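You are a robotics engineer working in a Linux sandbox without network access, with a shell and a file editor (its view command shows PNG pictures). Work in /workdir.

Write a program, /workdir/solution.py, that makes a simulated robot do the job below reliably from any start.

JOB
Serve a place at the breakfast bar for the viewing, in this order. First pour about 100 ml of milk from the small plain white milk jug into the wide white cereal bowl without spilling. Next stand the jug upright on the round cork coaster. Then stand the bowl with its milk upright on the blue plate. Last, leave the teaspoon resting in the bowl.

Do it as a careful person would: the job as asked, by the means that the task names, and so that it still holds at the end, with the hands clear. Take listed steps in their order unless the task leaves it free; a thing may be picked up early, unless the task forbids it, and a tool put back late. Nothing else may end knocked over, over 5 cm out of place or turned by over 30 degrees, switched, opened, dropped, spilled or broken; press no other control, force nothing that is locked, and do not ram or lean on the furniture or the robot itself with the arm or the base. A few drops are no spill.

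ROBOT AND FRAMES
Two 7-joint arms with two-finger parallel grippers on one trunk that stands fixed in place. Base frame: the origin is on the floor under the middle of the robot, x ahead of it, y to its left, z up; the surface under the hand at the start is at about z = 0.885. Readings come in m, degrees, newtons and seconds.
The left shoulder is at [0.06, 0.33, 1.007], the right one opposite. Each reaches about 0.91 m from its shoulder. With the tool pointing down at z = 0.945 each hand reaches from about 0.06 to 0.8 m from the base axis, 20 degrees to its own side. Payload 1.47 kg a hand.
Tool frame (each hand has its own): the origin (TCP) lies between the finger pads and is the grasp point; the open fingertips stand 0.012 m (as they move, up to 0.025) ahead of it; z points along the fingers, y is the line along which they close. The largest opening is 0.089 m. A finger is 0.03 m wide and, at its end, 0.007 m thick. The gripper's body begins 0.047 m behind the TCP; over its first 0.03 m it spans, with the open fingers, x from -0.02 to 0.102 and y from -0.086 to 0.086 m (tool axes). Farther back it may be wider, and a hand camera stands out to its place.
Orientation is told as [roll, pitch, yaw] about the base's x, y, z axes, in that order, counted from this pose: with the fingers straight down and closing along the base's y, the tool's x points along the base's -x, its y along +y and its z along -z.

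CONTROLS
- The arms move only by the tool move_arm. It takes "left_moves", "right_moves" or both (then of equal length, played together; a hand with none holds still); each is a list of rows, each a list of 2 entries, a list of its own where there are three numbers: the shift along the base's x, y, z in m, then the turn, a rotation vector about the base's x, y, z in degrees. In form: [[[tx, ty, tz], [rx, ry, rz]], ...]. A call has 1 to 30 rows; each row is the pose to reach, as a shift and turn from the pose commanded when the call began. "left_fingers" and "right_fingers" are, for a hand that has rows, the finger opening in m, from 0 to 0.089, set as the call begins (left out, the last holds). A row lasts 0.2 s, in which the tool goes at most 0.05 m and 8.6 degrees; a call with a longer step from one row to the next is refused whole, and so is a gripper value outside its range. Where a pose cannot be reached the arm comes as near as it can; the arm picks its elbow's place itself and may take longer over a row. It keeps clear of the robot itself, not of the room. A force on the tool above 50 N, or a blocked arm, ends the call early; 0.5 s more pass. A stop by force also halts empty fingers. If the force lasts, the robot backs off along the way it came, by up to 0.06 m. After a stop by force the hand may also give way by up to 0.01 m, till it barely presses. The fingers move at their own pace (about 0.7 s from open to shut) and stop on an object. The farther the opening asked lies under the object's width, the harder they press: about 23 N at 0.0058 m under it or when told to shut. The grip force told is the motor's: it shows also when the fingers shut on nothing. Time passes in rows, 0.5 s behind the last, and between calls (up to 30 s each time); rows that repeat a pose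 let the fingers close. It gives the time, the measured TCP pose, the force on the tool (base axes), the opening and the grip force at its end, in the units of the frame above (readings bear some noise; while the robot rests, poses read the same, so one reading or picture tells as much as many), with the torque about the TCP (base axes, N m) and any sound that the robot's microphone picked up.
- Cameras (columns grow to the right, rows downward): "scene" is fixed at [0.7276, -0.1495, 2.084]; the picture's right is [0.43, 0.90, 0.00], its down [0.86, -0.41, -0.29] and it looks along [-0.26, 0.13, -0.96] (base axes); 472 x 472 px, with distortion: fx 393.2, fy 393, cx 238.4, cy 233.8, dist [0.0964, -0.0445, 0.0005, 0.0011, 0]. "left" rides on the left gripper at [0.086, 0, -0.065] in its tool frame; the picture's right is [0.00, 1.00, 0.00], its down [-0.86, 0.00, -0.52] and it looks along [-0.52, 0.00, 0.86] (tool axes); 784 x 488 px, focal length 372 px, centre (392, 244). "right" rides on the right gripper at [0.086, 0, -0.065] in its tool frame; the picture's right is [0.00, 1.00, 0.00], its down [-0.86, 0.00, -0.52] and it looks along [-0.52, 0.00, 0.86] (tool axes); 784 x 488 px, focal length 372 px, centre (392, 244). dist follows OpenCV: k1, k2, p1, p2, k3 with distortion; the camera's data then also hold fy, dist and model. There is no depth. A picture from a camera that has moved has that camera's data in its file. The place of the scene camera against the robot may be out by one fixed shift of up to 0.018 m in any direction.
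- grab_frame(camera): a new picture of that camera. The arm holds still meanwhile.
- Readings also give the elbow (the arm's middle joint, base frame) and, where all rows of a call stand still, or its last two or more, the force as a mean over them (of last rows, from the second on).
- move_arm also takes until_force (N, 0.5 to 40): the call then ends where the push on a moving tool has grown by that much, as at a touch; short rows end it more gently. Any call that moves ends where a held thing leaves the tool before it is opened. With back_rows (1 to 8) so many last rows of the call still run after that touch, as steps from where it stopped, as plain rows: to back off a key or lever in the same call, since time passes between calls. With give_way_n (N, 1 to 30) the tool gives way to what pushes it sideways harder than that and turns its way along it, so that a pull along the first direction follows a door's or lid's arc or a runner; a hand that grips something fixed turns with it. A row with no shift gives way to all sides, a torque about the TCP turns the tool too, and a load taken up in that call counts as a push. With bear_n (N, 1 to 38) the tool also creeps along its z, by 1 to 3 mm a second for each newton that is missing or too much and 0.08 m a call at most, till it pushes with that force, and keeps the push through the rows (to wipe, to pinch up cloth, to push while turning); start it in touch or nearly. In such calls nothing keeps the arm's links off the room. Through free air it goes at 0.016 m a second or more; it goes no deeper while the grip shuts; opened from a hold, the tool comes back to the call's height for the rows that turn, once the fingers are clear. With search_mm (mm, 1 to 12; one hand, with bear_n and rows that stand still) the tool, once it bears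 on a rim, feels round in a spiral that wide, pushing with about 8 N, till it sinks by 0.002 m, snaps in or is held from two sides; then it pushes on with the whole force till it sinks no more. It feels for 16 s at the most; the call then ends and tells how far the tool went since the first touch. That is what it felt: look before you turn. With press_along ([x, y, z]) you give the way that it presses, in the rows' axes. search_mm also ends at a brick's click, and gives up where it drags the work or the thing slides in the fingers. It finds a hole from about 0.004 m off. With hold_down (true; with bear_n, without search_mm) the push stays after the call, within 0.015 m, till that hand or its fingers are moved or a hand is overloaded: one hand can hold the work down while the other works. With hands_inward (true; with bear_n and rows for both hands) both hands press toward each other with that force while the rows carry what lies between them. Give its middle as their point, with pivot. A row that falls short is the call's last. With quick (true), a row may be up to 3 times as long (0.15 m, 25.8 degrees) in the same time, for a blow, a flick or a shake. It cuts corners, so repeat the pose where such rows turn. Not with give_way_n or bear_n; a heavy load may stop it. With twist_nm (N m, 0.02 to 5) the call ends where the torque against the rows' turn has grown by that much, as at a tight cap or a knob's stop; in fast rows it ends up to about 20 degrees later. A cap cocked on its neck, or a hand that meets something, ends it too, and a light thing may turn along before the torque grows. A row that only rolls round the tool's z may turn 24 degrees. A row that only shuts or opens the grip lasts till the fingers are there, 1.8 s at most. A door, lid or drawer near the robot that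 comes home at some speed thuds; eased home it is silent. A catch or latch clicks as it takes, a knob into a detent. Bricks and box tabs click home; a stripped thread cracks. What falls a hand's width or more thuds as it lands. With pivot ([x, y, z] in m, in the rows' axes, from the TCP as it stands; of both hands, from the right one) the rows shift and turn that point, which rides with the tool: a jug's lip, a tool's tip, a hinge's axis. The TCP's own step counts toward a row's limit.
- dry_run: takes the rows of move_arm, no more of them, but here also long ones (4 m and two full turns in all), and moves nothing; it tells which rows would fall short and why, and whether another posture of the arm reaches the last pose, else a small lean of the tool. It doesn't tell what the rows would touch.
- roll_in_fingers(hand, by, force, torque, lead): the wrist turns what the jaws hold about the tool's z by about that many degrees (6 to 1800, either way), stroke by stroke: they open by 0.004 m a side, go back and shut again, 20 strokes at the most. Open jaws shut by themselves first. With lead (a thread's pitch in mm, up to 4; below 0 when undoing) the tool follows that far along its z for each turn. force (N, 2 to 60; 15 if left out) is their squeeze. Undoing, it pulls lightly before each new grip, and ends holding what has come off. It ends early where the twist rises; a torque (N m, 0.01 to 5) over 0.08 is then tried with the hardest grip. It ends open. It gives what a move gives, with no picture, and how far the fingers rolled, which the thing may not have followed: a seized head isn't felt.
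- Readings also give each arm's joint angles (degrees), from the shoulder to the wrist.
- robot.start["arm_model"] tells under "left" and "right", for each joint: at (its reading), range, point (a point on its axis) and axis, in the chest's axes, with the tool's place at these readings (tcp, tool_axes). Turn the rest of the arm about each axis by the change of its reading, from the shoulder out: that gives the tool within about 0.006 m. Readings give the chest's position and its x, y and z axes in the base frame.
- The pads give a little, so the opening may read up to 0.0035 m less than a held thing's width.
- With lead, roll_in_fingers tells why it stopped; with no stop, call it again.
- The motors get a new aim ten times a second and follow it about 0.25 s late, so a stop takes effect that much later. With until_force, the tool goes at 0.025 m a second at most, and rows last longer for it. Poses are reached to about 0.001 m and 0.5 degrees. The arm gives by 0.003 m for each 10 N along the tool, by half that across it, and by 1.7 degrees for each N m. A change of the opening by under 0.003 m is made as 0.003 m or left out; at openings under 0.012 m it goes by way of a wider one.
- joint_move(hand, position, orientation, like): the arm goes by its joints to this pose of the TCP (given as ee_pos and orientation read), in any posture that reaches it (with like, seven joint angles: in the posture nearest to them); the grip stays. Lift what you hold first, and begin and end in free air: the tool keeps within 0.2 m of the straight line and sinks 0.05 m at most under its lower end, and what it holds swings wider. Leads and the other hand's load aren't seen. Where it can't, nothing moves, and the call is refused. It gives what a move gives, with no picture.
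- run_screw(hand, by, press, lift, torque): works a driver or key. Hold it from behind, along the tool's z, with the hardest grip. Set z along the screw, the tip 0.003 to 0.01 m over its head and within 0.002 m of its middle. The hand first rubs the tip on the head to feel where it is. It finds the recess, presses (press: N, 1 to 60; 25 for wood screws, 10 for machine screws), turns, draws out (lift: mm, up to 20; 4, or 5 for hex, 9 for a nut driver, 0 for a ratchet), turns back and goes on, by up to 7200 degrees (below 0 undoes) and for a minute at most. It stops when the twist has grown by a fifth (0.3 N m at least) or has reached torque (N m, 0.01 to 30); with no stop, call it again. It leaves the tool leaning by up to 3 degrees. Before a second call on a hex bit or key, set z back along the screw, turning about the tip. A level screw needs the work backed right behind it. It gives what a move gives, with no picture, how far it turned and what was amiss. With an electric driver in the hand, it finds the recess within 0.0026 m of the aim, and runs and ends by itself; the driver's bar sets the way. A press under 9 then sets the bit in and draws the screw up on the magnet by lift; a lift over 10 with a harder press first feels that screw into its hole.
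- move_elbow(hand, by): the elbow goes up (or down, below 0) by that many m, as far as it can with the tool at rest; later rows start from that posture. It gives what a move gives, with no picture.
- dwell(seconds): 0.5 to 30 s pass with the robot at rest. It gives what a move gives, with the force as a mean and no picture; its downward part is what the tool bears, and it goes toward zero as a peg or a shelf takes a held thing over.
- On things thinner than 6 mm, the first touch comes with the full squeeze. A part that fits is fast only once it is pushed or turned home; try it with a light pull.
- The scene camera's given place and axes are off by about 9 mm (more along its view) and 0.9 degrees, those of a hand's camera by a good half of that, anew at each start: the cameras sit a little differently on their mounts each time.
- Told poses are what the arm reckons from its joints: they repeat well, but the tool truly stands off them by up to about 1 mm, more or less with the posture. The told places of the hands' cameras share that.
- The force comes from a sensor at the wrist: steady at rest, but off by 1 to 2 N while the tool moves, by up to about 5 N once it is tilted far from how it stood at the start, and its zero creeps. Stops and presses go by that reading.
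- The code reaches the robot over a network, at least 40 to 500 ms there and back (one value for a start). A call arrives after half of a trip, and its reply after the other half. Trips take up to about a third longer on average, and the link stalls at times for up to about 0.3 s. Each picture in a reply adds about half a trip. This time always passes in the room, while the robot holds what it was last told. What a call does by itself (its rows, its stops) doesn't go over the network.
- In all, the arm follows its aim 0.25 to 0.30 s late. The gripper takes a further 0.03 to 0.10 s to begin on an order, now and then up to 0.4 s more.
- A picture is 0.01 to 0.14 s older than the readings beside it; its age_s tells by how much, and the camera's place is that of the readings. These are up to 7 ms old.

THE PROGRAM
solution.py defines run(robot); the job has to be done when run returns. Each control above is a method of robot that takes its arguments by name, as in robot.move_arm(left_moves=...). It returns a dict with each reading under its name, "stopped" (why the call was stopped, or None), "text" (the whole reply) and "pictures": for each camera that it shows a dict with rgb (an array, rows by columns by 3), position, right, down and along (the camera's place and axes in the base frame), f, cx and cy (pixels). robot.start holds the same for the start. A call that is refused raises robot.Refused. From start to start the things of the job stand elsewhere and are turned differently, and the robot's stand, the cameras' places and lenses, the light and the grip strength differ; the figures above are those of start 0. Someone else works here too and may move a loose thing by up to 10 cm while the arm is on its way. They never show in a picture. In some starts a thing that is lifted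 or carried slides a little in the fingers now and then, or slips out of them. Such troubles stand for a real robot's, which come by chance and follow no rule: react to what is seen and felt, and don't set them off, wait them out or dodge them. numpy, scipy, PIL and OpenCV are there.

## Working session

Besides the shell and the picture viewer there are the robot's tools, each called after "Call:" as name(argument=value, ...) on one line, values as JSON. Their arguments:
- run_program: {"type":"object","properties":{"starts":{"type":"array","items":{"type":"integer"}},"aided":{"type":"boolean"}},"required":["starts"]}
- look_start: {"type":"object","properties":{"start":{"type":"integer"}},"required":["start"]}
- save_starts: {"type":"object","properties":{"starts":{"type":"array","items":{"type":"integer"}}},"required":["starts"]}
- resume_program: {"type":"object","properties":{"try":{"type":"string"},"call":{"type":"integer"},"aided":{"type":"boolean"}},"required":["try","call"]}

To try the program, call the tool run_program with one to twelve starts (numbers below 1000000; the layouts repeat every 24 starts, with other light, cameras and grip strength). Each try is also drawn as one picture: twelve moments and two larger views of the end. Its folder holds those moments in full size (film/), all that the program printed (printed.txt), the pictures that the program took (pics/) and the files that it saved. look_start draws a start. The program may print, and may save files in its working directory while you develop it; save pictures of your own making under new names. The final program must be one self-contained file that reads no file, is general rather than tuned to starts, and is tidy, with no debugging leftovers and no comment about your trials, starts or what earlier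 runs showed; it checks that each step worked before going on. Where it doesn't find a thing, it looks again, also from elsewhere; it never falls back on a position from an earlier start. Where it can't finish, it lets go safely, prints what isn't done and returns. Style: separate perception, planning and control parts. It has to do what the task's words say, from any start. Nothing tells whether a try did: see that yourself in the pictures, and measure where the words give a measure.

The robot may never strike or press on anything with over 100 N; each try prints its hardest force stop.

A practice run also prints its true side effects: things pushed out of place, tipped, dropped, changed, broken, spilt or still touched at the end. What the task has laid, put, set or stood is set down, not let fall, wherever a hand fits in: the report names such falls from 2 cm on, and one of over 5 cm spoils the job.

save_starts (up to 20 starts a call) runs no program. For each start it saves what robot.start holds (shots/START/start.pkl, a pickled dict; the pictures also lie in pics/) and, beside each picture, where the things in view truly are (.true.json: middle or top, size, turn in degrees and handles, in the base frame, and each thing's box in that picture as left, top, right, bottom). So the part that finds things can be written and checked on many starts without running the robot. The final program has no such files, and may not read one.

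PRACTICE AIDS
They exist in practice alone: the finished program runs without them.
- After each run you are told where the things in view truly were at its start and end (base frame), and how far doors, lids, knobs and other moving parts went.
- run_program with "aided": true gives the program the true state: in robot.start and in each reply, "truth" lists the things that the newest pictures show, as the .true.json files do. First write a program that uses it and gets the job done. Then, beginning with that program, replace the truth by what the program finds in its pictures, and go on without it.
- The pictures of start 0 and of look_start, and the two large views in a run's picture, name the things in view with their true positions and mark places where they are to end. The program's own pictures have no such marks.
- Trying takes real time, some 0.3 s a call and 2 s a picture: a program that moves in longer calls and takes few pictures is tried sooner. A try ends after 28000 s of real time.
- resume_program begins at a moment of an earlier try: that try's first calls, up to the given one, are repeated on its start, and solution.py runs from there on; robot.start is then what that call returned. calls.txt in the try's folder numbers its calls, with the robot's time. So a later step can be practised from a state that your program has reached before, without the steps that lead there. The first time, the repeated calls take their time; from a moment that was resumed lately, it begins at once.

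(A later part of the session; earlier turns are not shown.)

```bash
cd /workdir/dev; cat p0_head.py p1_view.py
```

```text
"""Serve a place at the breakfast bar.

Pour 100 ml of milk from the jug into the bowl, stand the jug on the coaster,
stand the bowl on the blue plate and leave the teaspoon resting in the bowl.

Parts: geometry, shapes, perception, planning, control, the job.
Lengths are in metres, angles in degrees; a pose is a 4 x 4 matrix.
"""
import copy
from collections import namedtuple

import cv2
import numpy as np
from scipy.spatial.transform import Rotation

# =============================================================================
# Geometry
# =============================================================================

TOOL_DOWN = np.diag([-1.0, 1.0, -1.0])  # tool axes at orientation [0, 0, 0]
inv = np.linalg.inv


def pose_of(position=(0, 0, 0), axes=None):
    pose = np.eye(4)
    pose[:3, 3] = position
    if axes is not None:
        pose[:3, :3] = axes
    return pose


def shift(x=0.0, y=0.0, z=0.0):
    return pose_of((x, y, z))


def turn(axis, angle):
    return pose_of(axes=Rotation.from_euler(axis, angle, degrees=True).as_matrix())


def about_z(angles):
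    return Rotation.from_rotvec(np.outer(angles, (0, 0, 1)), degrees=True)


def standing(xy, height, heading=0.0):
    """Pose of an upright thing whose foot is at this place."""
    return shift(xy[0], xy[1], height) @ turn("z", heading)


def aimed(heading, pitch):
    """Tool pointing along a heading and pitched down, its camera on top."""
    return turn("z", heading) @ turn("y", pitch) @ pose_of(axes=[[0, 0, 1], [0, -1, 0], [1, 0, 0]])


def moved(pose, points):
    """Points (n, 3) carried by one pose or by a stack of poses."""
    return points @ np.swapaxes(pose[..., :3, :3], -1, -2) + pose[..., None, :3, 3]


def wrapped(angle):
    return (angle + 180.0) % 360.0 - 180.0


def bearing(vector):
    return np.degrees(np.arctan2(vector[..., 1], vector[..., 0]))


def heading_of(pose):
    return bearing(pose[..., :3, 0])


def tilt_of(pose):
    return np.degrees(np.arccos(np.clip(pose[2, 2], -1, 1)))


def apart(a, b):
    """Level distance between two poses."""
    return np.linalg.norm(a[:2, 3] - b[:2, 3])


def turned_by(a, b):
    return np.degrees(Rotation.from_matrix(a[:3, :3] @ b[:3, :3].T).magnitude())


def ring(radius, height, count):
    angle = np.linspace(-np.pi, np.pi, count, endpoint=False)
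    return np.c_[radius * np.cos(angle), radius * np.sin(angle), np.full(count, height)]


def box(xs, ys, zs):
    return np.array([(x, y, z) for x in xs for y in ys for z in zs], float)


# =============================================================================
# Shapes
#
# A thing's frame has its origin in the middle of its foot, with z up.  The
# jug's x points to its spout, the spoon's x from its handle to its head.
# =============================================================================

BAR = 0.885  # height of the bar top
WORKPLACE, WORKPLACE_HALF = (0.6, 0.15), 0.75  # the square about all that the arms reach on it
ROBOT_FRONT = 0.27  # nearer than this, the robot's own body shows beside the bar
CLUTTER_HEIGHT = 0.14  # taken for other things on the bar

JUG_HEIGHT, JUG_RIM, JUG_WALL, JUG_SPOUT = 0.1, 0.0303, 0.0029, 0.0082
JUG_HANDLE = np.array([(-0.040, 0.0865), (-0.047, 0.087), (-0.054, 0.0855), (-0.0625, 0.0805),
                       (-0.067, 0.074), (-0.0686, 0.066), (-0.068, 0.0585)])  # its middle: x, z
JUG_HANDLE_RADIUS = 0.0056
JUG_TILTS = (20, 30, 40, 50, 60, 70, 75, 80, 90, 95)
JUG_HOLDS = (210, 195, 174, 141, 93, 44, 25, 10, 0, -20)  # ml that stay in it at these tilts
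BOWL_LEVELS = (0.008, 0.011, 0.017, 0.023, 0.028, 0.036, 0.05)
BOWL_RADII = (0.029, 0.0345, 0.0415, 0.047, 0.051, 0.0565, 0.064)  # inside, at these levels
BOWL_HEIGHT, BOWL_RIM, BOWL_WALL = 0.068, 0.0743, 0.002
COASTER_HEIGHT, COASTER_RIM = 0.006, 0.05
PLATE_HEIGHT, PLATE_RIM, PLATE_WELL = 0.0225, 0.0922, 0.013  # it lies on a larger plate
MAT_RIM = 0.17  # the place mat under the plates
SPOON_HEIGHT = 0.008

# Edges to look for: points on a line, its direction there, how far to its right
# the edge shows (for a rounded rim or handle), and the sign of the change in
# brightness from left to right (0 where that isn't known).  The right of a ring
# is its outside.
Outline = namedtuple("Outline", "points tangents sides signs")


def outline(points, side=0.0, sign=0):
    points = np.asarray(points, float)
    step = np.gradient(points, axis=0)
    return Outline(points, step / np.linalg.norm(step, axis=1, keepdims=True),
                   np.full(len(points), side), np.full(len(points), sign))


def joined(*outlines):
    return Outline(*(np.concatenate(parts) for parts in zip(*outlines)))


def carried(pose, shape):
    return shape._replace(points=moved(pose, shape.points), tangents=shape.tangents @ pose[:3, :3].T)


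def jug_rim(inset, count):
    angle = np.linspace(-180, 180, count, endpoint=False)
    radius = JUG_RIM - inset + JUG_SPOUT * np.exp(-np.abs(angle / 21.8) ** 1.5)
    return ring(radius, JUG_HEIGHT - 0.0006, count)


def jug_outline():
    along = np.linspace(0, len(JUG_HANDLE) - 1, 14)
    x, z = (np.interp(along, np.arange(len(JUG_HANDLE)), column) for column in JUG_HANDLE.T)
    return joined(outline(jug_rim(JUG_WALL, 72), sign=1),
                  *(outline(np.c_[x, 0 * x, z], side * JUG_HANDLE_RADIUS) for side in (-1, 1)))


def bowl_outline():
    rim = ring(BOWL_RIM - BOWL_WALL / 2, BOWL_HEIGHT - 0.0005, 120)
    return joined(outline(rim, -BOWL_WALL, 1), outline(rim[::2], BOWL_WALL / 2))


def spoon_outline():
    x = np.linspace(-0.066, 0.018, 28)
    stem = np.c_[x, 0 * x, np.interp(x, (-0.04, -0.01, 0.018), (0.0052, 0.01, 0.0128))]
    width = np.interp(x, (-0.06, 0.015), (0.0036, 0.0013))
    end = ring(0.0036, 0.0052, 12)[3:10] * (-1, 1, 1) - (0.065, 0, 0)
    head = ring(1, SPOON_HEIGHT, 32)[2:-1] * (0.0226, 0.0141, 1) + (0.0464, 0, 0)
    return joined(outline(stem, width), outline(stem, -width), outline(end), outline(head))


def finger_outline():
    """Edges of the fully open fingers as the hand's camera sees them, in the tool frame."""
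    edges = [np.linspace(start, end, 12) / 1000 for start, end in (
        ((10.6, 44.4, 10.8), (-11.8, 44.5, 10.8)), ((-15.5, 45.0, 7.0), (-15.6, 45.0, -12.5)),
        ((14.6, 50.3, 10.8), (14.5, 47.3, 10.8)), ((14.5, 51.8, 1.1), (14.5, 51.7, 8.9)),
        ((14.6, 53.0, -16.5), (14.6, 53.0, -7.4)))]
    return joined(*(outline(edge * (1, side, 1), sign=side) for edge in edges for side in (1, -1)))


JUG_OUTLINE, BOWL_OUTLINE = jug_outline(), bowl_outline()
JUG_MOUTH = joined(outline(jug_rim(JUG_WALL, 60), sign=1), outline(jug_rim(0.0018, 60) - (0, 0, 0.001), 0.0018))
SPOON_OUTLINE = spoon_outline()
COASTER_OUTLINE = outline(ring(COASTER_RIM, COASTER_HEIGHT, 72), sign=-1)
PLATE_OUTLINE = outline(ring(PLATE_RIM, PLATE_HEIGHT, 120), sign=1)
FINGER_OUTLINE = finger_outline()

# The things as upright posts, each x, radius and top in the thing's frame.
POSTS = {"jug": [(0.003, 0.038, JUG_HEIGHT), (-0.05, 0.022, 0.091)],
         "bowl": [(0, BOWL_RIM, BOWL_HEIGHT)],
         "coaster": [(0, COASTER_RIM, COASTER_HEIGHT)],
         "plate": [(0, 0.125, 0.028), (0, MAT_RIM, 0.003)],
         "spoon": [(x, 0.025, 0.014) for x in (-0.047, 0, 0.047)]}
LOAD_RADIUS = 0.075  # nothing that is carried is wider

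# The gripper's body and its camera as balls, each x, y, z and radius in the tool frame.
HAND_BALLS = np.array([(0, 0.06, -0.065, 0.028), (0, -0.06, -0.065, 0.028), (0, 0, -0.085, 0.04),
                       (0.095, 0, -0.085, 0.025), (-0.045, 0, -0.1, 0.022),
                       (0, 0, -0.15, 0.045), (0, 0, -0.22, 0.05)])
ARM_RADIUS = 0.06
MAST = (-0.09, 0.0, 0.04, 2.0)  # x, y, radius, top
OWN_COLUMN, PARKED_ARM = (0.07, 1.09), (0.11, 1.45)  # radius and top about a shoulder


# Points whose hull covers a thing.
HULLS = {"jug": np.r_[jug_rim(-0.001, 36), ring(0.036, 0.038, 24), ring(0.027, 0, 24)],
         "bowl": np.r_[ring(0.077, BOWL_HEIGHT, 36), ring(0.068, 0.038, 36), ring(0.045, 0.008, 24)],
         "spoon": box((-0.075, 0.07), (-0.008, 0.008), (0, 0.014))}


def finger_hulls(gap):
    """Points whose hulls cover the two fingers, in the tool frame."""
    tip = np.interp(gap, (0, 0.057, 0.089), (0.025, 0.022, 0.012))
    finger = np.r_[box((-0.016, 0.016), (gap / 2, gap / 2 + 0.009), (tip,)),
                   box((-0.017, 0.017), (gap / 2, gap / 2 + 0.016), (tip - 0.025,)),
                   box((-0.019, 0.019), (gap / 2, gap / 2 + 0.035), (tip - 0.055,))]
    return finger, finger * (1, -1, 1)


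# =============================================================================
# Perception
# =============================================================================

Sighting = namedtuple("Sighting", "pose score")
SEARCH = 0.14  # how far from its last place a thing is looked for
FAINT = 0.006  # slope, a pixel, of an edge that only just shows


class View:
    """A picture together with the place of the camera that took it."""

    def __init__(self, picture, correction=np.eye(4)):
        told = pose_of(picture["position"],
                       np.c_[picture["right"], picture["down"], picture["along"]])
        self.camera = told @ correction
        self.focal = np.array([picture["f"], picture.get("fy", picture["f"])])
        self.centre = np.array([picture["cx"], picture["cy"]]) - 0.5
        self.distortion = picture.get("dist")
        rgb = cv2.GaussianBlur(picture["rgb"].astype(np.float32), (0, 0), 0.8)
        grey = rgb.mean(axis=2)
        white = np.median(rgb[grey >= np.percentile(grey, 60)], axis=0)
        logs = np.log(rgb / white.astype(np.float32) + 0.05)
        self.light = logs.mean(axis=2)  # log of the brightness: near 0 on the bar
        self.warmth = logs[..., 0] - logs[..., 2]  # red against blue: near 0 on white
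        self.clear = np.ones(grey.shape, np.uint8)  # 0 where something hides the bar

    def pixels(self, points):
        local = (points - self.camera[:3, 3]) @ self.camera[:3, :3]
        flat = np.clip(local[..., :2] / np.maximum(local[..., 2:], 1e-3), -3, 3)
        if self.distortion is not None:
            k1, k2, p1, p2, k3 = self.distortion
            x, y = flat[..., 0], flat[..., 1]
            r = np.minimum(x * x + y * y, 1.5)
            gain = 1 + k1 * r + k2 * r ** 2 + k3 * r ** 3
            flat = np.stack([x * gain + 2 * p1 * x * y + p2 * (r + 2 * x * x),
                             y * gain + p1 * (r + 2 * y * y) + 2 * p2 * x * y], -1)
        return flat * self.focal + self.centre

    def hide(self, points, margin=6):
        """Leave out of every search what the hull of these points covers."""
        hull = cv2.convexHull(np.round(self.pixels(points)).astype(np.int32))
        cv2.fillConvexPoly(self.clear, hull, 0)
        cv2.polylines(self.clear, [hull], True, 0, 2 * margin)

    def sample(self, image, pixels):
        pixels = pixels.astype(np.float32)
        return cv2.remap(image, pixels[..., 0], pixels[..., 1], cv2.INTER_LINEAR,
                         borderMode=cv2.BORDER_REPLICATE)

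    def shows(self, pixels):
        pixels = pixels.astype(np.float32)
        return cv2.remap(self.clear, pixels[..., 0], pixels[..., 1], cv2.INTER_NEAREST) > 0

    def grain(self, points):
        """Length that one pixel covers at each point."""
        return np.maximum((points - self.camera[:3, 3]) @ self.camera[:3, 2], 0.05) / self.focal[0]

    def coarsened(self, point, grain=0.0007):
        """This view with pixels that cover no less than a given length at a point."""
        scale = self.grain(point) / grain
        if scale > 0.9:
            return self
        view = copy.copy(self)
        view.light, view.warmth = (
            cv2.resize(cv2.GaussianBlur(image, (0, 0), 0.7 / scale), None, fx=scale, fy=scale)
            for image in (self.light, self.warmth))
        view.clear = cv2.resize(self.clear, None, fx=scale, fy=scale, interpolation=cv2.INTER_NEAREST)
        view.focal, view.centre = self.focal * scale, (self.centre + 0.5) * scale - 0.5
        return view


class Plan:
    """A view redrawn from above on a level plane: rows run along y, columns along x."""

    def __init__(self, view, centre, half, height, cell):
        steps = np.arange(-round(half / cell), round(half / cell) + 1) * cell
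        xy = np.stack(np.meshgrid(steps + centre[0], steps + centre[1]), -1)
        points = np.dstack([xy, np.full(xy.shape[:2], height)])
        pixels = view.pixels(points)
        seen = view.shows(pixels)
        x, y, width, depth = cv2.boundingRect(seen.astype(np.uint8))
        part = np.s_[y:y + max(depth, 1), x:x + max(width, 1)]
        self.view, self.cell, self.xy, self.pixels = view, cell, xy[part], pixels[part]
        self.seen = seen[part].astype(np.float32)
        self.blur = 0.5 * cell / np.median(view.grain(points[part]))
        self.light, self.warmth = self.drawn(view.light), self.drawn(view.warmth)

    def drawn(self, image):
        image = cv2.GaussianBlur(image, (0, 0), self.blur) if self.blur > 0.7 else image
        return self.view.sample(image, self.pixels)

    def offsets(self, reach):
        steps = np.arange(-round(reach / self.cell), round(reach / self.cell) + 1) * self.cell
        return np.meshgrid(steps, steps)

    def mean_under(self, image, kernel, least=0.35):
        """Mean of the image under a kernel at each place; NaN where too little is seen."""
        kernel = kernel.astype(np.float32) / kernel.sum()
        share = correlate(self.seen, kernel)
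        total = correlate(image * self.seen, kernel)
        return np.where(share > least, total / np.maximum(share, 1e-3), np.nan)

    def band(self, inner, outer):
        distance = np.hypot(*self.offsets(outer))
        return (distance >= inner) & (distance <= outer)

    def roundness(self, image, radius, sign=0):
        """How well edges, faint or strong, lie along a circle about each place.

        With a sign, only edges count where the image rises (1) or falls (-1) outward.
        """
        gx, gy = slopes(image - cv2.GaussianBlur(image, (0, 0), 3))
        size = np.sqrt(gx * gx + gy * gy + 0.01 ** 2)
        gx, gy = gx * self.seen / size, gy * self.seen / size
        x, y = self.offsets(radius + 3 * self.cell)
        kernel = np.exp(-0.5 * ((np.hypot(x, y) - radius) / (0.8 * self.cell)) ** 2)
        kernel /= kernel.sum()
        angle = np.arctan2(y, x)
        if sign:
            gx, gy = sign * gx, sign * gy
        else:
            gx, gy, angle = gx * gx - gy * gy, 2 * gx * gy, 2 * angle
        total = correlate(gx, kernel * np.cos(angle)) + correlate(gy, kernel * np.sin(angle))
        return total / np.maximum(correlate(self.seen, kernel), 0.6)

    def peaks(self, score, count, spacing):
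        """Places of the highest scores, as (row, column)."""
        score = np.nan_to_num(score, nan=-np.inf)
        found = []
        while len(found) < count and score.max() > -np.inf:
            index = np.unravel_index(score.argmax(), score.shape)
            found.append(index)
            score = np.where(np.linalg.norm(self.xy - self.xy[index], axis=2) < spacing,
                             -np.inf, score)
        return found


def slopes(image):
    return [cv2.Sobel(image, cv2.CV_32F, *order) / 8 for order in ((1, 0), (0, 1))]


def correlate(image, kernel):
    return cv2.filter2D(image.astype(np.float32), -1, kernel.astype(np.float32),
                        borderType=cv2.BORDER_CONSTANT)


def projected(view, shape, pose):
    """Pixels of an outline at one pose or at many, and the directions along and across it."""
    points = moved(pose, shape.points)
    at = view.pixels(points)
    along = view.pixels(moved(pose, shape.points + 1e-4 * shape.tangents)) - at
    along /= np.linalg.norm(along, axis=-1, keepdims=True) + 1e-12
    across = np.stack([-along[..., 1], along[..., 0]], -1)
    return at + across * (shape.sides / view.grain(points))[..., None], along, across


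def edge_profiles(view, image, shape, pose, offsets):
    """At offsets in pixels across each point of an outline: the image's slope, how surely
    that is an edge that runs along the outline, and whether the view shows the place."""
    at, along, across = (part[..., None, :] for part in projected(view, shape, pose))
    probes = at + offsets[:, None] * across
    rows = (-1, len(shape.points) * len(offsets), 2)
    patch = np.array([[view.sample(image, (probes + a * along + b * across).reshape(rows))
                       for b in (-0.75, 0.75)] for a in (-1.5, 0.0, 1.5)]).reshape((3, 2) + probes.shape[:-1])
    slope, slant = (patch[:, 1] - patch[:, 0]).mean(axis=0) / 1.5, (patch[2] - patch[0]).mean(axis=0) / 3
    slope = np.where(shape.signs[:, None] == 0, np.abs(slope), slope * shape.signs[:, None])
    sure = (np.maximum(slope, 0) ** 2 - 2 * slant ** 2) / (slope ** 2 + 2 * slant ** 2 + FAINT ** 2)
    return slope, sure, view.shows(probes.reshape(rows)).reshape(slope.shape)


def edge_score(view, image, shape, poses, slack=(0.0,), least=0.6):
    """Share of an outline that lies on edges; less where under the least share of it shows."""
    _, sure, seen = edge_profiles(view, image, shape, poses, np.array(slack))
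    seen = seen.all(axis=-1)
    return (sure.max(axis=-1) * seen).sum(axis=-1) / np.maximum(seen.sum(axis=-1), least * len(shape.points))


def nudged(pose, step):
    return pose @ pose_of(step[:3], Rotation.from_rotvec(step[3:], degrees=True).as_matrix())


def fit_outline(view, image, shape, pose, play, spans, least=0.6):
    """Pull an outline onto the edges of an image.

    play tells how far the pose may be off, along and about its own axes; spans
    are the distances in pixels over which each round looks for edges.
    """
    play = np.asarray(play, float)
    state = np.zeros(6)  # in units of play
    for span in spans:
        offsets = np.linspace(-span, span, 4 * int(np.ceil(span)) + 1)
        now = nudged(pose, state * play)
        slope, sure, seen = edge_profiles(view, image, shape, now, offsets)
        sure = np.maximum(sure, 0) * seen
        best = (slope * sure * np.exp(-0.5 * (offsets / span) ** 2))[:, 1:-1].argmax(axis=1) + 1
        rows = np.arange(len(best))
        low, top, high = (slope[rows, best + i] for i in (-1, 0, 1))
        bend = np.minimum(low - 2 * top + high, -1e-6)
        miss = offsets[best] + np.clip((low - high) / (2 * bend), -1, 1) * (offsets[1] - offsets[0])
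        at, _, across = projected(view, shape, now)
        trials = np.array([nudged(pose, (state + 1e-3 * unit) * play) for unit in np.eye(6)])
        rates = ((projected(view, shape, trials)[0] - at) * across).sum(axis=2).T / 1e-3
        step = np.zeros(6)
        for scale in (span, span / 2, span / 3, span / 3):
            weight = sure[rows, best] / (1 + ((miss - rates @ step) / scale) ** 2) ** 2
            step = np.linalg.solve(rates.T * weight @ rates + np.eye(6), rates.T * weight @ miss - state)
        state += step
    pose = nudged(pose, state * play)
    return Sighting(pose, edge_score(view, image, shape, pose, (-0.6, 0.6), least))
```

```bash
cd /workdir/dev; cat p2_find.py
```

```text
def calibrate_camera(view, tool):
    """How the hand's camera truly sits, from where its open fingers show."""
    shape = carried(inv(view.camera) @ tool, FINGER_OUTLINE)
    side, depth = np.linspace(-0.011, 0.011, 23), np.linspace(-0.02, 0.02, 17)
    poses = view.camera @ np.array([shift(*step) for step in box(side, side, depth)])
    soft = cv2.GaussianBlur(view.light, (0, 0), 2.5) * 0.1
    start = poses[edge_score(view, soft, shape, poses).argmax()]
    fit = fit_outline(view, view.light, shape, start, [0.004] * 3 + [0.3] * 3, (8, 5, 3, 2, 2))
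    return Sighting(inv(fit.pose) @ view.camera, fit.score)


def best_of(sightings):
    return max(sightings, key=lambda sighting: sighting.score, default=Sighting(None, 0.0))


def find_disc(view, last, half, shape, tinted):
    """Likely places of a round thing on the bar that differs in colour from what lies about it."""
    radius, height, sign = np.hypot(*shape.points[0, :2]), BAR + shape.points[0, 2], shape.signs[0]
    plan = Plan(view, last[:2, 3], half + radius, height, 0.003)
    inside = plan.mean_under(tinted(plan.warmth), plan.band(0.8 * radius, radius - 0.003), 0.15)
    outside = plan.mean_under(tinted(plan.warmth), plan.band(radius + 0.006, radius + 0.02), 0.15)
    tint = np.maximum(inside - outside, 0)
    found = []
    for index in plan.peaks(plan.roundness(plan.warmth, radius, sign) * tint, 2, radius):
        pose = standing(plan.xy[index], BAR)
        near = view.coarsened(pose[:3, 3], 0.001)
        fit = fit_outline(near, near.warmth, shape, pose, [0.005, 0.005, 0, 0, 0, 0], (5, 3), 0.4)
        found.append(Sighting(fit.pose, fit.score * np.sqrt(tint[index])))
    return found


def find_coaster(view, last, half):
    return best_of(find_disc(view, last, half, COASTER_OUTLINE, lambda warmth: warmth > 0.3))


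def find_plate(view, last, half):
    return best_of(find_disc(view, last, half, PLATE_OUTLINE, lambda warmth: warmth < -0.12))


def fit_white(view, shape, poses, play, gain=1.0):
    """The best of some poses of a white thing, pulled onto its edges."""
    near = view.coarsened(moved(poses[0], shape.points).mean(axis=0))
    pose = poses[edge_score(near, gain * near.light, shape, poses, least=1).argmax()]
    fit = fit_outline(near, gain * near.light, shape, pose, play, (3, 2, 1.5), 0.75)
    inside = near.pixels(moved(fit.pose, shape.points[shape.signs > 0] * (0.85, 0.85, 1)))[None]
    white = ((near.sample(near.light, inside) > -1.0) & (np.abs(near.sample(near.warmth, inside) - 0.08) < 0.25))
    return Sighting(fit.pose, fit.score * np.mean(white | ~near.shows(inside)) ** 2)


def rim_places(view, last, half, radius, height, count):
    """Places about which a light rim lies round a darker hollow; and the last place."""
    plan = Plan(view, last[:2, 3], half + radius, last[2, 3] + height, 0.0015)
    white = (plan.light > -1.0) & (np.abs(plan.warmth - 0.08) < 0.25)
    score = plan.roundness(plan.light, radius, 1) * plan.mean_under(white, plan.band(0.7 * radius, radius), 0.2) ** 2
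    return [last[:2, 3]] + [plan.xy[index] for index in plan.peaks(score, count, 0.005)]


def find_bowl(view, last, half):
    steps = np.linspace(-0.003, 0.003, 7)
    trials = np.array([shift(*step) for step in box(steps, steps, [0])])
    return best_of([fit_white(view, BOWL_OUTLINE, standing(place, last[2, 3]) @ trials, [0.003, 0.003, 0.0005, 0, 0, 0])
                    for place in rim_places(view, last, half, BOWL_RIM - 1.5 * BOWL_WALL, BOWL_HEIGHT, 3)])


def find_jug(view, last, half):
    steps = np.linspace(-0.002, 0.002, 5)
    trials = np.array([standing(xy, 0, heading) for xy in box(steps, steps, [0]) for heading in range(0, 360, 8)])
    return best_of([fit_white(view, JUG_OUTLINE, standing(place, last[2, 3], heading_of(last)) @ trials, [0.003, 0.003, 0.0005, 0, 0, 5], 0.5)
                    for place in rim_places(view, last, half, JUG_RIM - JUG_WALL, JUG_HEIGHT, 5)])


def spoon_matches(plan, headings):
    """For each heading and place, how nearly sharp edges on the smooth bar have the spoon's shape."""
    sharp = plan.drawn(np.clip(np.hypot(*slopes(plan.view.light)) / 0.04 - 0.7, 0, 1))
    rough = np.maximum(sharp, np.clip(-plan.light / 0.3 - 1.2, 0, 1))
    sharp = cv2.dilate(sharp, np.ones((3, 3), np.uint8))
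    x, y = plan.offsets(0.09)
    scores = []
    for heading in np.radians(headings):
        along, across = np.cos(heading) * x + np.sin(heading) * y, np.cos(heading) * y - np.sin(heading) * x
        head = (np.hypot((along - 0.046) / 0.023, across / 0.0145) - 1) * 0.0145
        stem = np.hypot(np.maximum(np.abs(along + 0.022) - 0.044, 0), across) - 0.003
        beside = np.minimum(head, stem)
        parts = [plan.mean_under(sharp, part, 0.3)
                 for part in (stem < 0, (head < 0.002) & (across > 0.009), (head < 0.002) & (across < -0.009))]
        around = (beside > 0.007) * (beside < 0.018) * (1 + 8 * (np.abs(across) < 0.005))
        scores.append(np.min(parts, axis=0) - 1.5 * plan.mean_under(rough, around, 0.3))
    return np.nan_to_num(np.array(scores), nan=-2)


def fit_spoon(view, rough):
    trials = np.array([standing(xy, 0, heading) for heading in range(-6, 7, 2)
                       for xy in box(np.linspace(-0.009, 0.009, 7), np.linspace(-0.0045, 0.0045, 7), [0])])
    near = view.coarsened(rough[:3, 3], 0.001)
    dim = 0.3 * near.light
    pose = rough @ trials[edge_score(near, dim, SPOON_OUTLINE, rough @ trials, least=1).argmax()]
    return fit_outline(near, dim, SPOON_OUTLINE, pose, [0.003, 0.003, 0, 0, 0, 3], (2.5, 1.5), 0.8)


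def find_spoon(view, last, half):
    plan = Plan(view.coarsened(last[:3, 3], 0.001), last[:2, 3], half + 0.09, BAR + SPOON_HEIGHT, 0.003)
    headings = np.arange(0, 360, 8)
    matches = spoon_matches(plan, headings)
    best = matches.max(axis=0)
    roughs = [standing(plan.xy[index], BAR, headings[matches[(..., *index)].argmax()])
              for index in plan.peaks(best, 3, 0.05)]
    found = []
    for rough in [standing(last[:2, 3], BAR, heading_of(last))] + roughs:
        fit = fit_spoon(view, rough)
        near = np.linalg.norm(plan.xy - fit.pose[:2, 3], axis=2) < 0.008
        alike = np.abs(wrapped(headings - heading_of(fit.pose))) < 8
        found.append(Sighting(fit.pose, fit.score * matches[alike][:, near].max(initial=0)))
    return best_of(found)


# How a thing is found, and the least scores to trust: anywhere, and near its last place.
Finder = namedtuple("Finder", "find anywhere nearby")
FINDERS = {"jug": Finder(find_jug, 0.66, 0.6), "bowl": Finder(find_bowl, 0.58, 0.36),
           "coaster": Finder(find_coaster, 0.75, 0.45), "plate": Finder(find_plate, 0.7, 0.4),
           "spoon": Finder(find_spoon, 0.53, 0.43)}


def find_near(view, name, last):
    """The pose of a thing near its last one, or None."""
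    sighting = FINDERS[name].find(view, last, SEARCH)
    return sighting.pose if sighting.score > FINDERS[name].nearby else None


def find_all(views):
    """The best pose that any of the views gives for each of the job's things."""
    found = {}
    for name, finder in FINDERS.items():
        best = best_of(finder.find(view, standing(WORKPLACE, BAR), WORKPLACE_HALF) for view in views)
        if best.score > finder.anywhere:
            found[name] = best.pose
    return found


def milk_in(view, bowl):
    """Millilitres in the bowl, from how far up its wall the milk's edge lies."""
    levels = np.arange(0.0115, 0.046, 0.00025)
    radii = np.interp(levels, BOWL_LEVELS, BOWL_RADII)
    near = np.linspace(-0.003, 0.003, 9)
    discs = np.array([shift(z=level) @ np.diag([radius, radius, 1, 1]) for level, radius in zip(levels, radii)])
    cream = cv2.GaussianBlur(view.warmth + 0.3 * view.light, (0, 0), 1.0) * 0.5
    scores = np.max([edge_score(view, cream, outline(ring(1, 0, 90), sign=-1), bowl @ shift(*step) @ discs)
                     for step in box(near, near, [0])], axis=0)
    milk_in.last = (scores.max(), radii[scores.argmax()])
    if scores.max() < 0.4:
        return 0.0
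    below = np.linspace(BOWL_LEVELS[0], levels[scores.argmax()], 50)
    return 1e6 * np.pi * np.mean(np.interp(below, BOWL_LEVELS, BOWL_RADII) ** 2) * (below[-1] - below[0])


def refit_jug(view, tool, grip):
    """The tool's pose in the frame of the held jug, which may have slid or swung between the pads."""
    view = copy.copy(view)
    view.clear = np.ones_like(view.clear)  # the rim shows in front of the fingers
    shape = carried(inv(grip), JUG_MOUTH)
    steps = np.linspace(-0.016, 0.016, 17)
    changes = box(steps, steps, range(-36, 37, 4))
    poses = tool @ np.array([shift(x, 0, z) for x, z in box(steps, steps, [0])[:, :2]])[:, None] @ np.array(
        [turn("y", swing) for swing in range(-36, 37, 4)])
    coarse, near = (view.coarsened(tool[:3, 3], grain) for grain in (0.001, 0.0005))
    poses = poses.reshape(-1, 4, 4)
    likely = edge_score(coarse, coarse.light, shape, poses) - np.abs(changes) @ (2, 2, 0.001)
    best = best_of(fit_outline(near, near.light, shape, pose, [0.003, 0.0015, 0.003, 1, 4, 1], (4, 2.5, 2))
                   for pose in [tool, *poses[np.argsort(-likely)[:3]]])
    refit_jug.last = best.score
    return grip @ inv(best.pose) @ tool if best.score > 0.5 else grip


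def shows_spoon_in(view, bowl):
    """Whether a thin, dark thing crosses the inside of the bowl toward its rim."""
    near = view.coarsened(bowl[:3, 3] + (0, 0, BOWL_HEIGHT), 0.001)
    pixels = near.pixels(np.array([moved(bowl, ring(radius, BOWL_HEIGHT, 400))
                                   for radius in np.linspace(0.04, 0.066, 14)]))
    light, seen = near.sample(near.light, pixels), near.shows(pixels)
    beside = np.minimum(np.roll(light, 8, axis=1), np.roll(light, -8, axis=1))
    shows_spoon_in.last = np.median(((beside - light) * seen).max(axis=1))
    return np.median(((beside - light) * seen).max(axis=1)) > 0.15


def disc(radius, cell):
    size = 2 * round(radius / cell) + 1
    return cv2.getStructuringElement(cv2.MORPH_ELLIPSE, (size, size))


def map_bar(views, poses):
    """Where other things stand, as posts (x, y, radius, top), and places where the bar is bare."""
    cell = 0.005
    steps = np.arange(-WORKPLACE_HALF, WORKPLACE_HALF, cell)
    xy = np.stack(np.meshgrid(steps, steps), -1) + WORKPLACE
    points = np.dstack([xy, np.full(xy.shape[:2], BAR)])
    edged, empty, plain = np.zeros((3, *xy.shape[:2]), bool)
    for view in views:
        pixels = view.pixels(points)
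        slope = np.hypot(*slopes(cv2.GaussianBlur(view.light, (0, 0), 1.2)))
        slope = view.sample(cv2.dilate(slope, np.ones((5, 5), np.uint8)), pixels)
        smooth = view.shows(pixels) & (slope < 0.03)
        _, labels, sizes, _ = cv2.connectedComponentsWithStats(smooth.astype(np.uint8), connectivity=4)
        wide = smooth & (sizes[labels, cv2.CC_STAT_AREA] * cell ** 2 > 0.04)
        edged |= view.shows(pixels) & (slope > 0.05)
        empty |= wide
        plain |= wide & (view.sample(view.light, pixels) > -0.3)
    edged &= ~empty & (xy[..., 0] > ROBOT_FRONT)
    for name, pose in poses.items():
        for x, radius, _ in POSTS[name]:
            edged &= np.linalg.norm(xy - (pose @ shift(x))[:2, 3], axis=2) > radius + 0.015
    solid = cv2.morphologyEx(edged.astype(np.uint8), cv2.MORPH_CLOSE, disc(0.03, cell))
    solid = cv2.morphologyEx(solid, cv2.MORPH_OPEN, disc(0.03, cell))
    for contour in cv2.findContours(solid, cv2.RETR_EXTERNAL, cv2.CHAIN_APPROX_SIMPLE)[0]:
        cv2.fillConvexPoly(solid, cv2.convexHull(contour), 1)
    tops = BAR + np.minimum(0.06 + 1.5 * cell * cv2.distanceTransform(solid, cv2.DIST_L2, 3), CLUTTER_HEIGHT)
    clutter = np.dstack([xy, np.full(solid.shape, 0.028), tops])[::8, ::8][solid[::8, ::8] > 0]
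    bare = cv2.erode((plain & (solid == 0)).astype(np.uint8), disc(LOAD_RADIUS, cell))
    map_bar.last = empty|edged, empty, plain, solid, bare
    return clutter, xy[::4, ::4][bare[::4, ::4] > 0]
```

```bash
cd /workdir/dev; cat p3_plan.py p4_plan.py p5_control.py
```

```text
# =============================================================================
# Planning
# =============================================================================

REGRASP = 3.0  # cost of setting a thing down and taking it anew
LIFT = 0.025  # how far a load is kept above what it passes over
FAR_LOOK, NEAR_LOOK = 0.13, 0.06  # distances, along the tool, of the looks before a grasp

# A way to hold a thing: the tool's pose in the thing's frame, how much it is
# disliked, and whether the jug can be poured from with it.
Hold = namedtuple("Hold", "hand grip cost pours")
# What a thing is taken for: series of poses to choose one from, what each costs,
# and those that it should be able to reach afterwards in the same hold.
Aim = namedtuple("Aim", "goals costs pouring afterwards")
Handling = namedtuple("Handling", "hold goal stopover")


class Chain:
    """Kinematics of one arm, for stacks of poses."""

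    READY = np.radians([0, 0, 0, 90, 0, 90, 0])  # elbow up, tool down, camera outward

    def __init__(self, start, hand):
        model = start["arm_model"][hand]
        chest = pose_of(start["chest position"], np.transpose(start["chest axes"]))
        axes = np.array(model["axis"]) @ chest[:3, :3].T
        self.axes = axes / np.linalg.norm(axes, axis=1, keepdims=True)
        self.points = moved(chest, np.array(model["point"]))
        self.shoulder = self.points[0]
        self.zero, self.limits = np.radians(model["at"]), np.radians(model["range"]).T
        self.tool = chest @ pose_of(
            model["tcp"], Rotation.from_matrix(np.transpose(model["tool_axes"])).as_matrix())
        self.twists = np.zeros((7, 4, 4))
        self.twists[:, :3, :3] = np.cross(np.eye(3), self.axes[:, None])
        self.twists[:, :3, 3] = np.cross(self.points, self.axes)

    def forward(self, joints):
        """Tool poses, and a point on each joint's axis and that axis."""
        frame = np.tile(np.eye(4), (len(joints), 1, 1))
        points, axes = [], []
        for angle, twist, point, axis in zip((joints - self.zero).T[..., None, None],
                                             self.twists, self.points, self.axes):
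            points.append(frame[:, :3, :3] @ point + frame[:, :3, 3])
            axes.append(frame[:, :3, :3] @ axis)
            frame = frame @ (np.eye(4) + np.sin(angle) * twist + (1 - np.cos(angle)) * (twist @ twist))
        return frame @ self.tool, np.stack(points, 1), np.stack(axes, 1)

    def solve(self, poses, joints, rounds):
        """Joint angles brought nearer to the poses, and how far off they were last."""
        for _ in range(rounds):
            tool, points, axes = self.forward(joints)
            spin = np.cross(tool[:, :3, :3], poses[:, :3, :3], axis=1).sum(axis=2) / 2
            error = np.c_[poses[:, :3, 3] - tool[:, :3, 3], 0.3 * spin]
            rates = np.concatenate([np.cross(axes, tool[:, None, :3, 3] - points), 0.3 * axes], 2)
            damped = np.swapaxes(rates, 1, 2) @ rates + 2e-4 * np.eye(6)
            step = (rates @ np.linalg.solve(damped, error[..., None]))[..., 0]
            step *= 0.4 / np.maximum(np.abs(step).max(axis=1, keepdims=True), 0.4)
            joints = np.clip(joints + step, *self.limits)
        return joints, np.linalg.norm(error, axis=1)

    def coordinates(self, poses):
        """Poses as radius, bearing and height about the shoulder, then twist and lean.

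        Along a straight line in these the arm swings round its shoulder, and a
        thing that is held upright at both ends stays upright.
        """
        offset = poses[:, :3, 3] - self.shoulder
        rotation = Rotation.from_matrix(poses[:, :3, :3] @ aimed(0, 90)[:3, :3].T)
        quaternion = rotation.as_quat()
        heading = 2 * bearing(quaternion[:, [3, 2]])
        lean = (about_z(-heading) * rotation).as_rotvec(degrees=True)
        return np.c_[np.hypot(*offset[:, :2].T), bearing(offset), offset[:, 2],
                     wrapped(heading - bearing(offset)), lean[:, :2]]

    def poses_at(self, coordinates):
        radius, around, height, twist = coordinates[:, :4].T
        lean = Rotation.from_rotvec(np.c_[coordinates[:, 4:], 0 * radius], degrees=True)
        poses = np.tile(np.eye(4), (len(radius), 1, 1))
        poses[:, :3, :3] = (about_z(around + twist) * lean).as_matrix() @ aimed(0, 90)[:3, :3]
        poses[:, :3, 3] = self.shoulder + about_z(around).apply(np.c_[radius, 0 * radius, height])
        return poses

    def arc(self, start, goal):
        """The way from one pose to another, as a function of shares from 0 to 1."""
        first, last = self.coordinates(np.array([start, goal]))
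        return lambda shares: self.poses_at(first + np.outer(shares, last - first))

    def postures(self, poses):
        """Joint angles in which the arm comes to each pose from its ready posture."""
        last = self.coordinates(poses)
        joints = np.tile(self.READY, (len(poses), 1))
        joints[:, 0] = np.radians(last[:, 1]) * self.axes[0, 2]
        first = self.coordinates(self.forward(joints)[0])
        for share in np.linspace(0, 1, 9)[1:]:
            joints, _ = self.solve(self.poses_at(first + share * (last - first)), joints, 2)
        return self.solve(poses, joints, 6)


def ramp(value, easy, hard):
    """0 where a value is easy, rising to 1 where it is hard, and on beyond that."""
    return np.maximum((value - easy) / (hard - easy), 0)


def clearance(balls, radii, posts):
    """Least distance of balls (n, k, 3) from upright posts, given as x, y, radius, top."""
    least = np.full(len(balls), np.inf)
    for x, y, radius, top in posts:
        level = np.maximum(np.hypot(balls[..., 0] - x, balls[..., 1] - y) - radius, 0)
        least = np.minimum(least, (np.hypot(level, np.maximum(balls[..., 2] - top, 0)) - radii).min(axis=1))
    return least


def roof(places, radius, posts):
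    """Height of the highest post within a radius of each place."""
    near = np.linalg.norm(places[..., None, :2] - posts[:, :2], axis=-1) < posts[:, 2] + radius
    return np.where(near, posts[:, 3], BAR).max(axis=-1, initial=BAR)


class Layout:
    """What is known of the bar: the job's things, other things, and where it is bare."""

    def __init__(self, poses, clutter, bare):
        self.poses, self.clutter, self.bare = poses, clutter, bare

    def posts(self, without):
        return np.array([(*moved(pose, np.array([[x, 0, 0]]))[0, :2], radius, pose[2, 3] + top)
                         for name, pose in self.poses.items() if name != without
                         for x, radius, top in POSTS[name]])

    def all_posts(self, without):
        return np.r_[self.posts(without), self.clutter]

    def free_places(self, name):
        """Bare places for a thing, among the job's things and so surely on the bar."""
        corners = np.array([pose[:2, 3] for pose in self.poses.values()], np.float32)
        hull = cv2.convexHull(corners)
        among = np.array([cv2.pointPolygonTest(hull, tuple(place), False) >= 0 for place in self.bare], bool)
        return self.bare[among & (roof(self.bare, LOAD_RADIUS + 0.01, self.all_posts(name)) <= BAR)]


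class Planner:
    """Chooses arms, grips and ways."""

    def __init__(self, chains):
        self.chains = chains
        self.shunned = []  # hands and tool poses that turned out to be out of reach

    def strain(self, hand, poses, posts=(), clutter=()):
        """How awkward each tool pose is for an arm; infinite where it can't be taken."""
        chain, shape, poses = self.chains[hand], poses.shape[:-2], poses.reshape(-1, 4, 4)
        joints, miss = chain.postures(poses)
        points = chain.forward(joints)[1]
        elbow, wrist = points[:, 3], points[:, 4]
        spare = np.degrees(np.minimum(joints - chain.limits[0], chain.limits[1] - joints)).min(axis=1)
        balls = np.concatenate([moved(poses, HAND_BALLS[:, :3]),
                                np.stack([wrist, 0.7 * wrist + 0.3 * elbow, elbow], 1)], 1)
        radii = np.r_[HAND_BALLS[:, 3], [ARM_RADIUS] * 3]
        robot = [MAST] + [(*other.shoulder[:2], *(OWN_COLUMN if other is chain else PARKED_ARM))
                          for other in self.chains.values()]
        needs = np.array([ramp(spare, 30, 4),
                          ramp(np.linalg.norm(wrist - chain.shoulder, axis=1), 0.58, 0.647),
                          ramp(clearance(balls, radii, robot), 0.06, 0.005),
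                          ramp(clearance(balls, radii, [(0, 0, 2, BAR), *posts]), 0.03, 0.003)])
        cost = 2.5 * (needs ** 3).sum(axis=0) + ramp(clearance(balls, radii, clutter), 0.02, -0.01) ** 2
        cost += ((joints - chain.READY)[:, [2, 4, 6]] ** 2).sum(axis=1) / 10
        for other, pose in self.shunned:
            cost += 10 * (other == hand) * (np.linalg.norm(poses - pose, axis=(1, 2)) < 0.5)
        return np.where((miss < 0.002) & (needs.max(axis=0) < 1), cost, np.inf).reshape(shape)

    def hold_costs(self, holds, poses, layout, name, tool_steps=(np.eye(4),)):
        """Cost of each hold (columns) for each series of poses of the thing (rows)."""
        costs = np.empty((len(poses), len(holds)))
        for hand in self.chains:
            columns = [i for i, hold in enumerate(holds) if hold.hand == hand]
            if columns:
                grips = np.array([holds[i].grip for i in columns])[:, None] @ np.array(tool_steps)
                strain = self.strain(hand, poses[:, :, None, None] @ grips, layout.posts(name), layout.clutter)
                costs[:, columns] = strain.max(axis=(1, 3))
        return costs

    def handling(self, kind, layout, aim, held=None):
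        """The hold to take a thing with, and either its goal or where to set it down for a new hold."""
        holds = [Hold(hand, *grip) for hand in self.chains for grip in kind.grips] + ([held] if held else [])
        extra = np.array([hold.cost for hold in holds])
        goal_costs = self.hold_costs(holds, aim.goals, layout, kind.name) + aim.costs[:, None]
        goal_costs[:, [aim.pouring and not hold.pours for hold in holds]] = np.inf
        direct = goal_costs.min(axis=0)
        if aim.afterwards is not None:
            direct = direct + np.minimum(self.hold_costs(holds, aim.afterwards, layout, kind.name).min(axis=0),
                                         2 * REGRASP)
        pose = layout.poses[kind.name]
        if held:
            first = np.r_[np.full(len(holds) - 1, np.inf), 0]
        else:
            first = extra + self.hold_costs(holds, np.array([[pose, shift(z=LIFT) @ pose]]), layout, kind.name,
                                            (np.eye(4), shift(z=-FAR_LOOK)))[0]
        best = (first + direct).argmin()
        plan = Handling(holds[best], goal_costs[:, best].argmin(), None)
        cost = (first + direct)[best]
        places = spread(layout.free_places(kind.name), 8)
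        if cost > first.min() + direct.min() + REGRASP and len(places):
            stops = np.array([standing(place, BAR, heading) for place in places for heading in range(0, 360, 15)])
            stop_costs = self.hold_costs(holds, stops[:, None], layout, kind.name)
            to_go = direct
            for _ in range(2):
                onward = (stop_costs + extra + to_go)[:, :2 * len(kind.grips)].min(axis=1)
                via = stop_costs + onward[:, None] + REGRASP
                to_go = np.minimum(direct, via.min(axis=0))
            stop, best = np.unravel_index((first + via).argmin(), via.shape)
            if first[best] + via[stop, best] < cost:
                plan, cost = Handling(holds[best], None, stops[stop]), first[best] + via[stop, best]
        self.cost = cost
        return plan if np.isfinite(cost) else None

    def raised(self, hand, pose, height):
        """A tool pose lifted to a height, and drawn toward the shoulder as far as that needs."""
        chain = self.chains[hand]
        pulls = np.array([0, 0.015, 0.03, 0.06, 0.1, 0.15, 0.2, -0.05, -0.1])
        coordinates = np.repeat(chain.coordinates(pose[None]), len(pulls), 0)
        coordinates[:, 0] -= pulls
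        coordinates[:, 2] += max(height - pose[2, 3], 0)
        poses = chain.poses_at(coordinates)
        return poses[(self.strain(hand, poses) + 20 * np.abs(pulls)).argmin()]

    def carrying_height(self, hold, start, goal, posts):
        """Lowest height of the tool at which hand and load pass over all on their way."""
        way = self.chains[hold.hand].arc(start, goal)(np.linspace(0, 1, 40))
        foot = (way @ inv(hold.grip))[:, :3, 3]
        balls = moved(way, HAND_BALLS[:, :3])
        for_load = roof(foot, LOAD_RADIUS + 0.015, posts) + LIFT - foot[:, 2]
        for_hand = (roof(balls, ARM_RADIUS, posts) + HAND_BALLS[:, 3] + 0.01 - balls[..., 2]).max(axis=1)
        return (way[:, 2, 3] + np.maximum(for_load, for_hand)).max()

    def vantage(self, hold, goal, behind):
        """Pose of a load from which the hand's camera sees past it to a goal."""
        back = -(goal @ hold.grip)[:2, 2]
        return shift(*(behind * back / np.linalg.norm(back)), 0.055) @ goal

    def resting_place(self, name, layout, hold, tool):
        """The easiest pose in which a load can be stood on the bare bar, or None."""
        now = tool @ inv(hold.grip)
        poses = np.array([standing(place, BAR, heading_of(now) + change)
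                          for place in spread(layout.free_places(name), 30) for change in (0, 45, -45, 90, -90)])
        if not len(poses):
            return None
        costs = self.hold_costs([hold], poses[:, None], layout, name)[:, 0] + np.linalg.norm(poses - now, axis=(1, 2))
        return poses[costs.argmin()] if np.isfinite(costs.min()) else None


def is_near(pose, other):
    return apart(pose, other) < 0.015 and abs(wrapped(heading_of(pose) - heading_of(other))) < 12


def parking_pose(chain):
    side = np.sign(chain.shoulder[1])
    return shift(*chain.shoulder + (0.02, 0.35 * side, 0.24)) @ aimed(90 * side, 80)


def survey_poses(chain, side_step):
    """Poses from which a hand looks down on the far and on the near part of its half of the bar."""
    side = np.sign(chain.shoulder[1])
    return [shift(0.6, 0.18 * side + side_step / 2, BAR + 0.43) @ aimed(0, 54),
            shift(0.32, 0.3 * side + side_step, BAR + 0.44) @ aimed(0, 69)]


def spread(places, count):
    """A few of the places, far from each other."""
    if len(places) <= count:
        return places
    chosen = [places[np.linalg.norm(places - places.mean(axis=0), axis=1).argmin()]]
    while len(chosen) < count:
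        chosen.append(places[np.linalg.norm(places[:, None] - chosen, axis=2).min(axis=1).argmax()])
    return np.array(chosen)


def jug_grips():
    """Across the neck, from the handle's or the spout's side; flatter grips reach farther.

    To be tipped the jug must not swing between the pads, so they have to bear on its
    rim and on its shoulder, where it is as wide again.  For fetching, a grip may be
    higher, which lets the fingers pass over a handle that points more to the side.
    """
    grips = []
    for pitch, back, height, flat, firm_skew in ((43, 0.005, 0.0897, 0.0, 30), (33, 0.0094, 0.0887, 0.8, 15),
                                                 (20, 0.009, 0.099, 1.8, -1)):
        for skew in (0, 15, -15, 30, -30, 45, -45):
            firm = abs(skew) <= firm_skew
            grip = (shift(-back, 0, height) if firm else shift(-0.009, 0, 0.099)) @ aimed(0, pitch)
            cost = flat + (skew / 30) ** 2 * (0.5 + (abs(skew) > 30))
            grips += [(turn("z", skew) @ grip, cost, firm), (turn("z", skew + 180) @ grip, cost, False)]
    return grips


def bowl_grips():
    """A pinch on the rim, along the wall."""
    return [(turn("z", side) @ shift(0.067, 0, 0.063) @ turn("y", 20) @ aimed(facing, 90), 0.0, False)
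            for side in range(0, 360, 15) for facing in (-90, 90)]


def spoon_grips():
    """Across the handle from above, leaning where the reach needs it."""
    grips = []
    for facing, along, across in box((180, 0), (0, -15, 15, -30, 30), (0, -14, 14, -26, 26)):
        tool = turn("y", along) @ turn("x", across) @ aimed(facing, 90)
        lowest = np.abs(tool[2, :2]) @ (0.015, 0.022)  # from the fingertips' middle to their corner
        cost = (along / 25) ** 2 + (across / 14) ** 2 + 0.5 * (facing == 0)
        grips.append((shift(-0.02, 0, lowest) @ tool @ shift(z=-0.0245), cost, False))
    return grips


def pouring(bowl, heading, tilt):
    """Pose of the jug with its lip over the bowl, as low as its belly allows."""
    lip = BOWL_HEIGHT + np.interp(tilt, (0, 30, 55, 90), (0.125, 0.09, 0.047, 0.04))
    return (standing(bowl[:2, 3], bowl[2, 3] + lip, heading) @ shift(-0.02)
            @ turn("y", tilt) @ shift(-0.036, 0, -JUG_HEIGHT))


def standing_goals(base, height, slack):
    """Poses on the middle of a base and, at a cost, a little off it."""
    offsets = np.r_[[[0, 0, 0]], ring(slack, 0, 6)] if slack else np.zeros((1, 3))
    goals = np.array([standing(base[:2, 3] + offset[:2], base[2, 3] + height, heading)
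                      for offset in offsets for heading in range(0, 360, 15)])
    return np.stack([goals, shift(z=LIFT) @ goals], 1), np.repeat(2.0 * offsets.any(axis=1), 24)


def aim_to_pour(layout):
    goals = np.array([[pouring(layout.poses["bowl"], heading, tilt) for tilt in (0, 30, 60, 90)]
                      for heading in range(0, 360, 15)])
    afterwards = standing_goals(layout.poses["coaster"], COASTER_HEIGHT, 0)[0]
    return Aim(goals, np.zeros(len(goals)), True, afterwards)


def aim_at_coaster(layout):
    return Aim(*standing_goals(layout.poses["coaster"], COASTER_HEIGHT, 0.015), False, None)


def aim_at_plate(layout):
    return Aim(*standing_goals(layout.poses["plate"], PLATE_WELL, 0), False, None)


def aim_into_bowl(layout):
    """The spoon with its head on the bowl's floor and its handle just over the rim; and level above that."""
    bowl = layout.poses["bowl"]
    heads = np.array([standing(bowl[:2, 3], bowl[2, 3], heading) for heading in range(0, 360, 15)])
    resting = heads @ shift(0, 0, 0.016) @ turn("y", 38) @ shift(-0.046)
    above = heads @ shift(-0.03, 0, BOWL_HEIGHT + 0.05)
    return Aim(np.stack([resting, above], 1), np.zeros(len(heads)), False, None)


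# =============================================================================
# Control
# =============================================================================

OPEN = 0.089  # widest opening of the fingers
LOFT = 1.14  # height from which an empty hand swings freely
ROW_TIME, MOST_ROWS = 0.2, 30


class Setback(Exception):
    """Something went wrong that another attempt may mend."""


class OutOfSight(Setback):
    """A thing isn't near where it was last seen."""


class OutOfReach(Setback):
    """An arm can't take a pose."""

    def __init__(self, hand, pose):
        super().__init__(f"the {hand} arm can't reach {np.round(pose[:3, 3], 2)}")
        self.hand, self.pose = hand, pose


def eased(count):
    """Shares of a way, row by row, that start and end gently."""
    return (1 - np.cos(np.linspace(0, np.pi, count + 1)[1:])) / 2


class Arm:
    """One arm with its gripper and its camera."""

    def __init__(self, robot, hand):
        self.robot, self.hand = robot, hand
        self.chain = Chain(robot.start, hand)
        self.reading = robot.start
        self.mount = Sighting(np.eye(4), 0.0)  # how the camera sits, and how surely that is known

    def read(self, name):
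        return self.reading[f"{self.hand}_{name}"]

    @property
    def pose(self):
        rotation = Rotation.from_euler("xyz", self.read("orientation"), degrees=True)
        return pose_of(self.read("ee_pos"), rotation.as_matrix() @ TOOL_DOWN)

    @property
    def gap(self):
        return self.read("finger_gap")

    def rows(self, poses):
        now = self.pose
        turns = Rotation.from_matrix(poses[:, :3, :3] @ now[:3, :3].T).as_rotvec(degrees=True)
        return {f"{self.hand}_moves": np.stack([poses[:, :3, 3] - now[:3, 3], turns], 1).tolist()}

    def check_reach(self, poses):
        if "fall short" in self.robot.dry_run(**self.rows(poses))["text"]:
            raise OutOfReach(self.hand, poses[-1])

    def follow(self, poses, until_force=None):
        """Run through poses, one a row; tells whether the force asked for ended that early."""
        options = {"until_force": until_force} if until_force else {}
        self.reading = self.robot.move_arm(**self.rows(poses), **options)
        stopped = self.reading["stopped"]
        if stopped and "as much as was asked" in stopped:
            return True
        if stopped:
            raise Setback(stopped)
        if np.linalg.norm(self.pose[:3, 3] - poses[-1, :3, 3]) > 0.008 or turned_by(self.pose, poses[-1]) > 4:
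            raise OutOfReach(self.hand, poses[-1])
        return False

    def glide(self, goal, speed=0.18, spin=35.0, until_force=None):
        """Go smoothly to a pose; speed and spin are the peak rates a second."""
        way = self.chain.arc(self.pose, goal)
        marks = way(np.linspace(0, 1, 13))
        length = np.linalg.norm(np.diff(marks[:, :3, 3], axis=0), axis=1).max() * 12
        angle = max(turned_by(a, b) for a, b in zip(marks, marks[1:])) * 12
        rows = max(3, np.pi / 2 * max(length / speed, angle / spin) / ROW_TIME)
        legs = int(np.ceil(rows / MOST_ROWS))
        if length > 0.1 or angle > 15:
            self.check_reach(marks[1:])
        shares = eased(int(np.ceil(rows / legs)))
        return any(self.follow(way((leg + shares) / legs), until_force) for leg in range(legs))

    def swing(self, goal):
        """Go by the joints to a pose in free air, and there take the arm's natural posture."""
        like = np.degrees(self.chain.postures(goal[None])[0][0])
        orientation = Rotation.from_matrix(goal[:3, :3] @ TOOL_DOWN).as_euler("xyz", degrees=True)
        try:
            self.reading = self.robot.joint_move(hand=self.hand, position=goal[:3, 3].tolist(),
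                                                 orientation=orientation.tolist(), like=like.tolist())
        except self.robot.Refused:
            self.glide(goal)
        else:
            if self.reading["stopped"]:
                raise Setback(self.reading["stopped"])

    def fingers(self, opening):
        if abs(opening - self.gap) > 0.002:
            self.reading = self.robot.move_arm(**{f"{self.hand}_moves": [[[0, 0, 0], [0, 0, 0]]] * 5,
                                                  f"{self.hand}_fingers": opening})

    def weight(self):
        """What the tool bears now, against a zero that creeps."""
        self.reading = self.robot.dwell(seconds=0.6)
        return -self.read("mean force")[2]

    def view(self):
        """A new view from the hand, the fingers left out of it."""
        picture = self.robot.grab_frame(camera=self.hand)["pictures"][self.hand]
        if self.gap > OPEN - 0.001:
            self.mount = max(self.mount, calibrate_camera(View(picture), self.pose), key=lambda s: s.score)
        view = View(picture, self.mount.pose)
        for finger in finger_hulls(self.gap):
            view.hide(moved(self.pose, finger))
        return view
```

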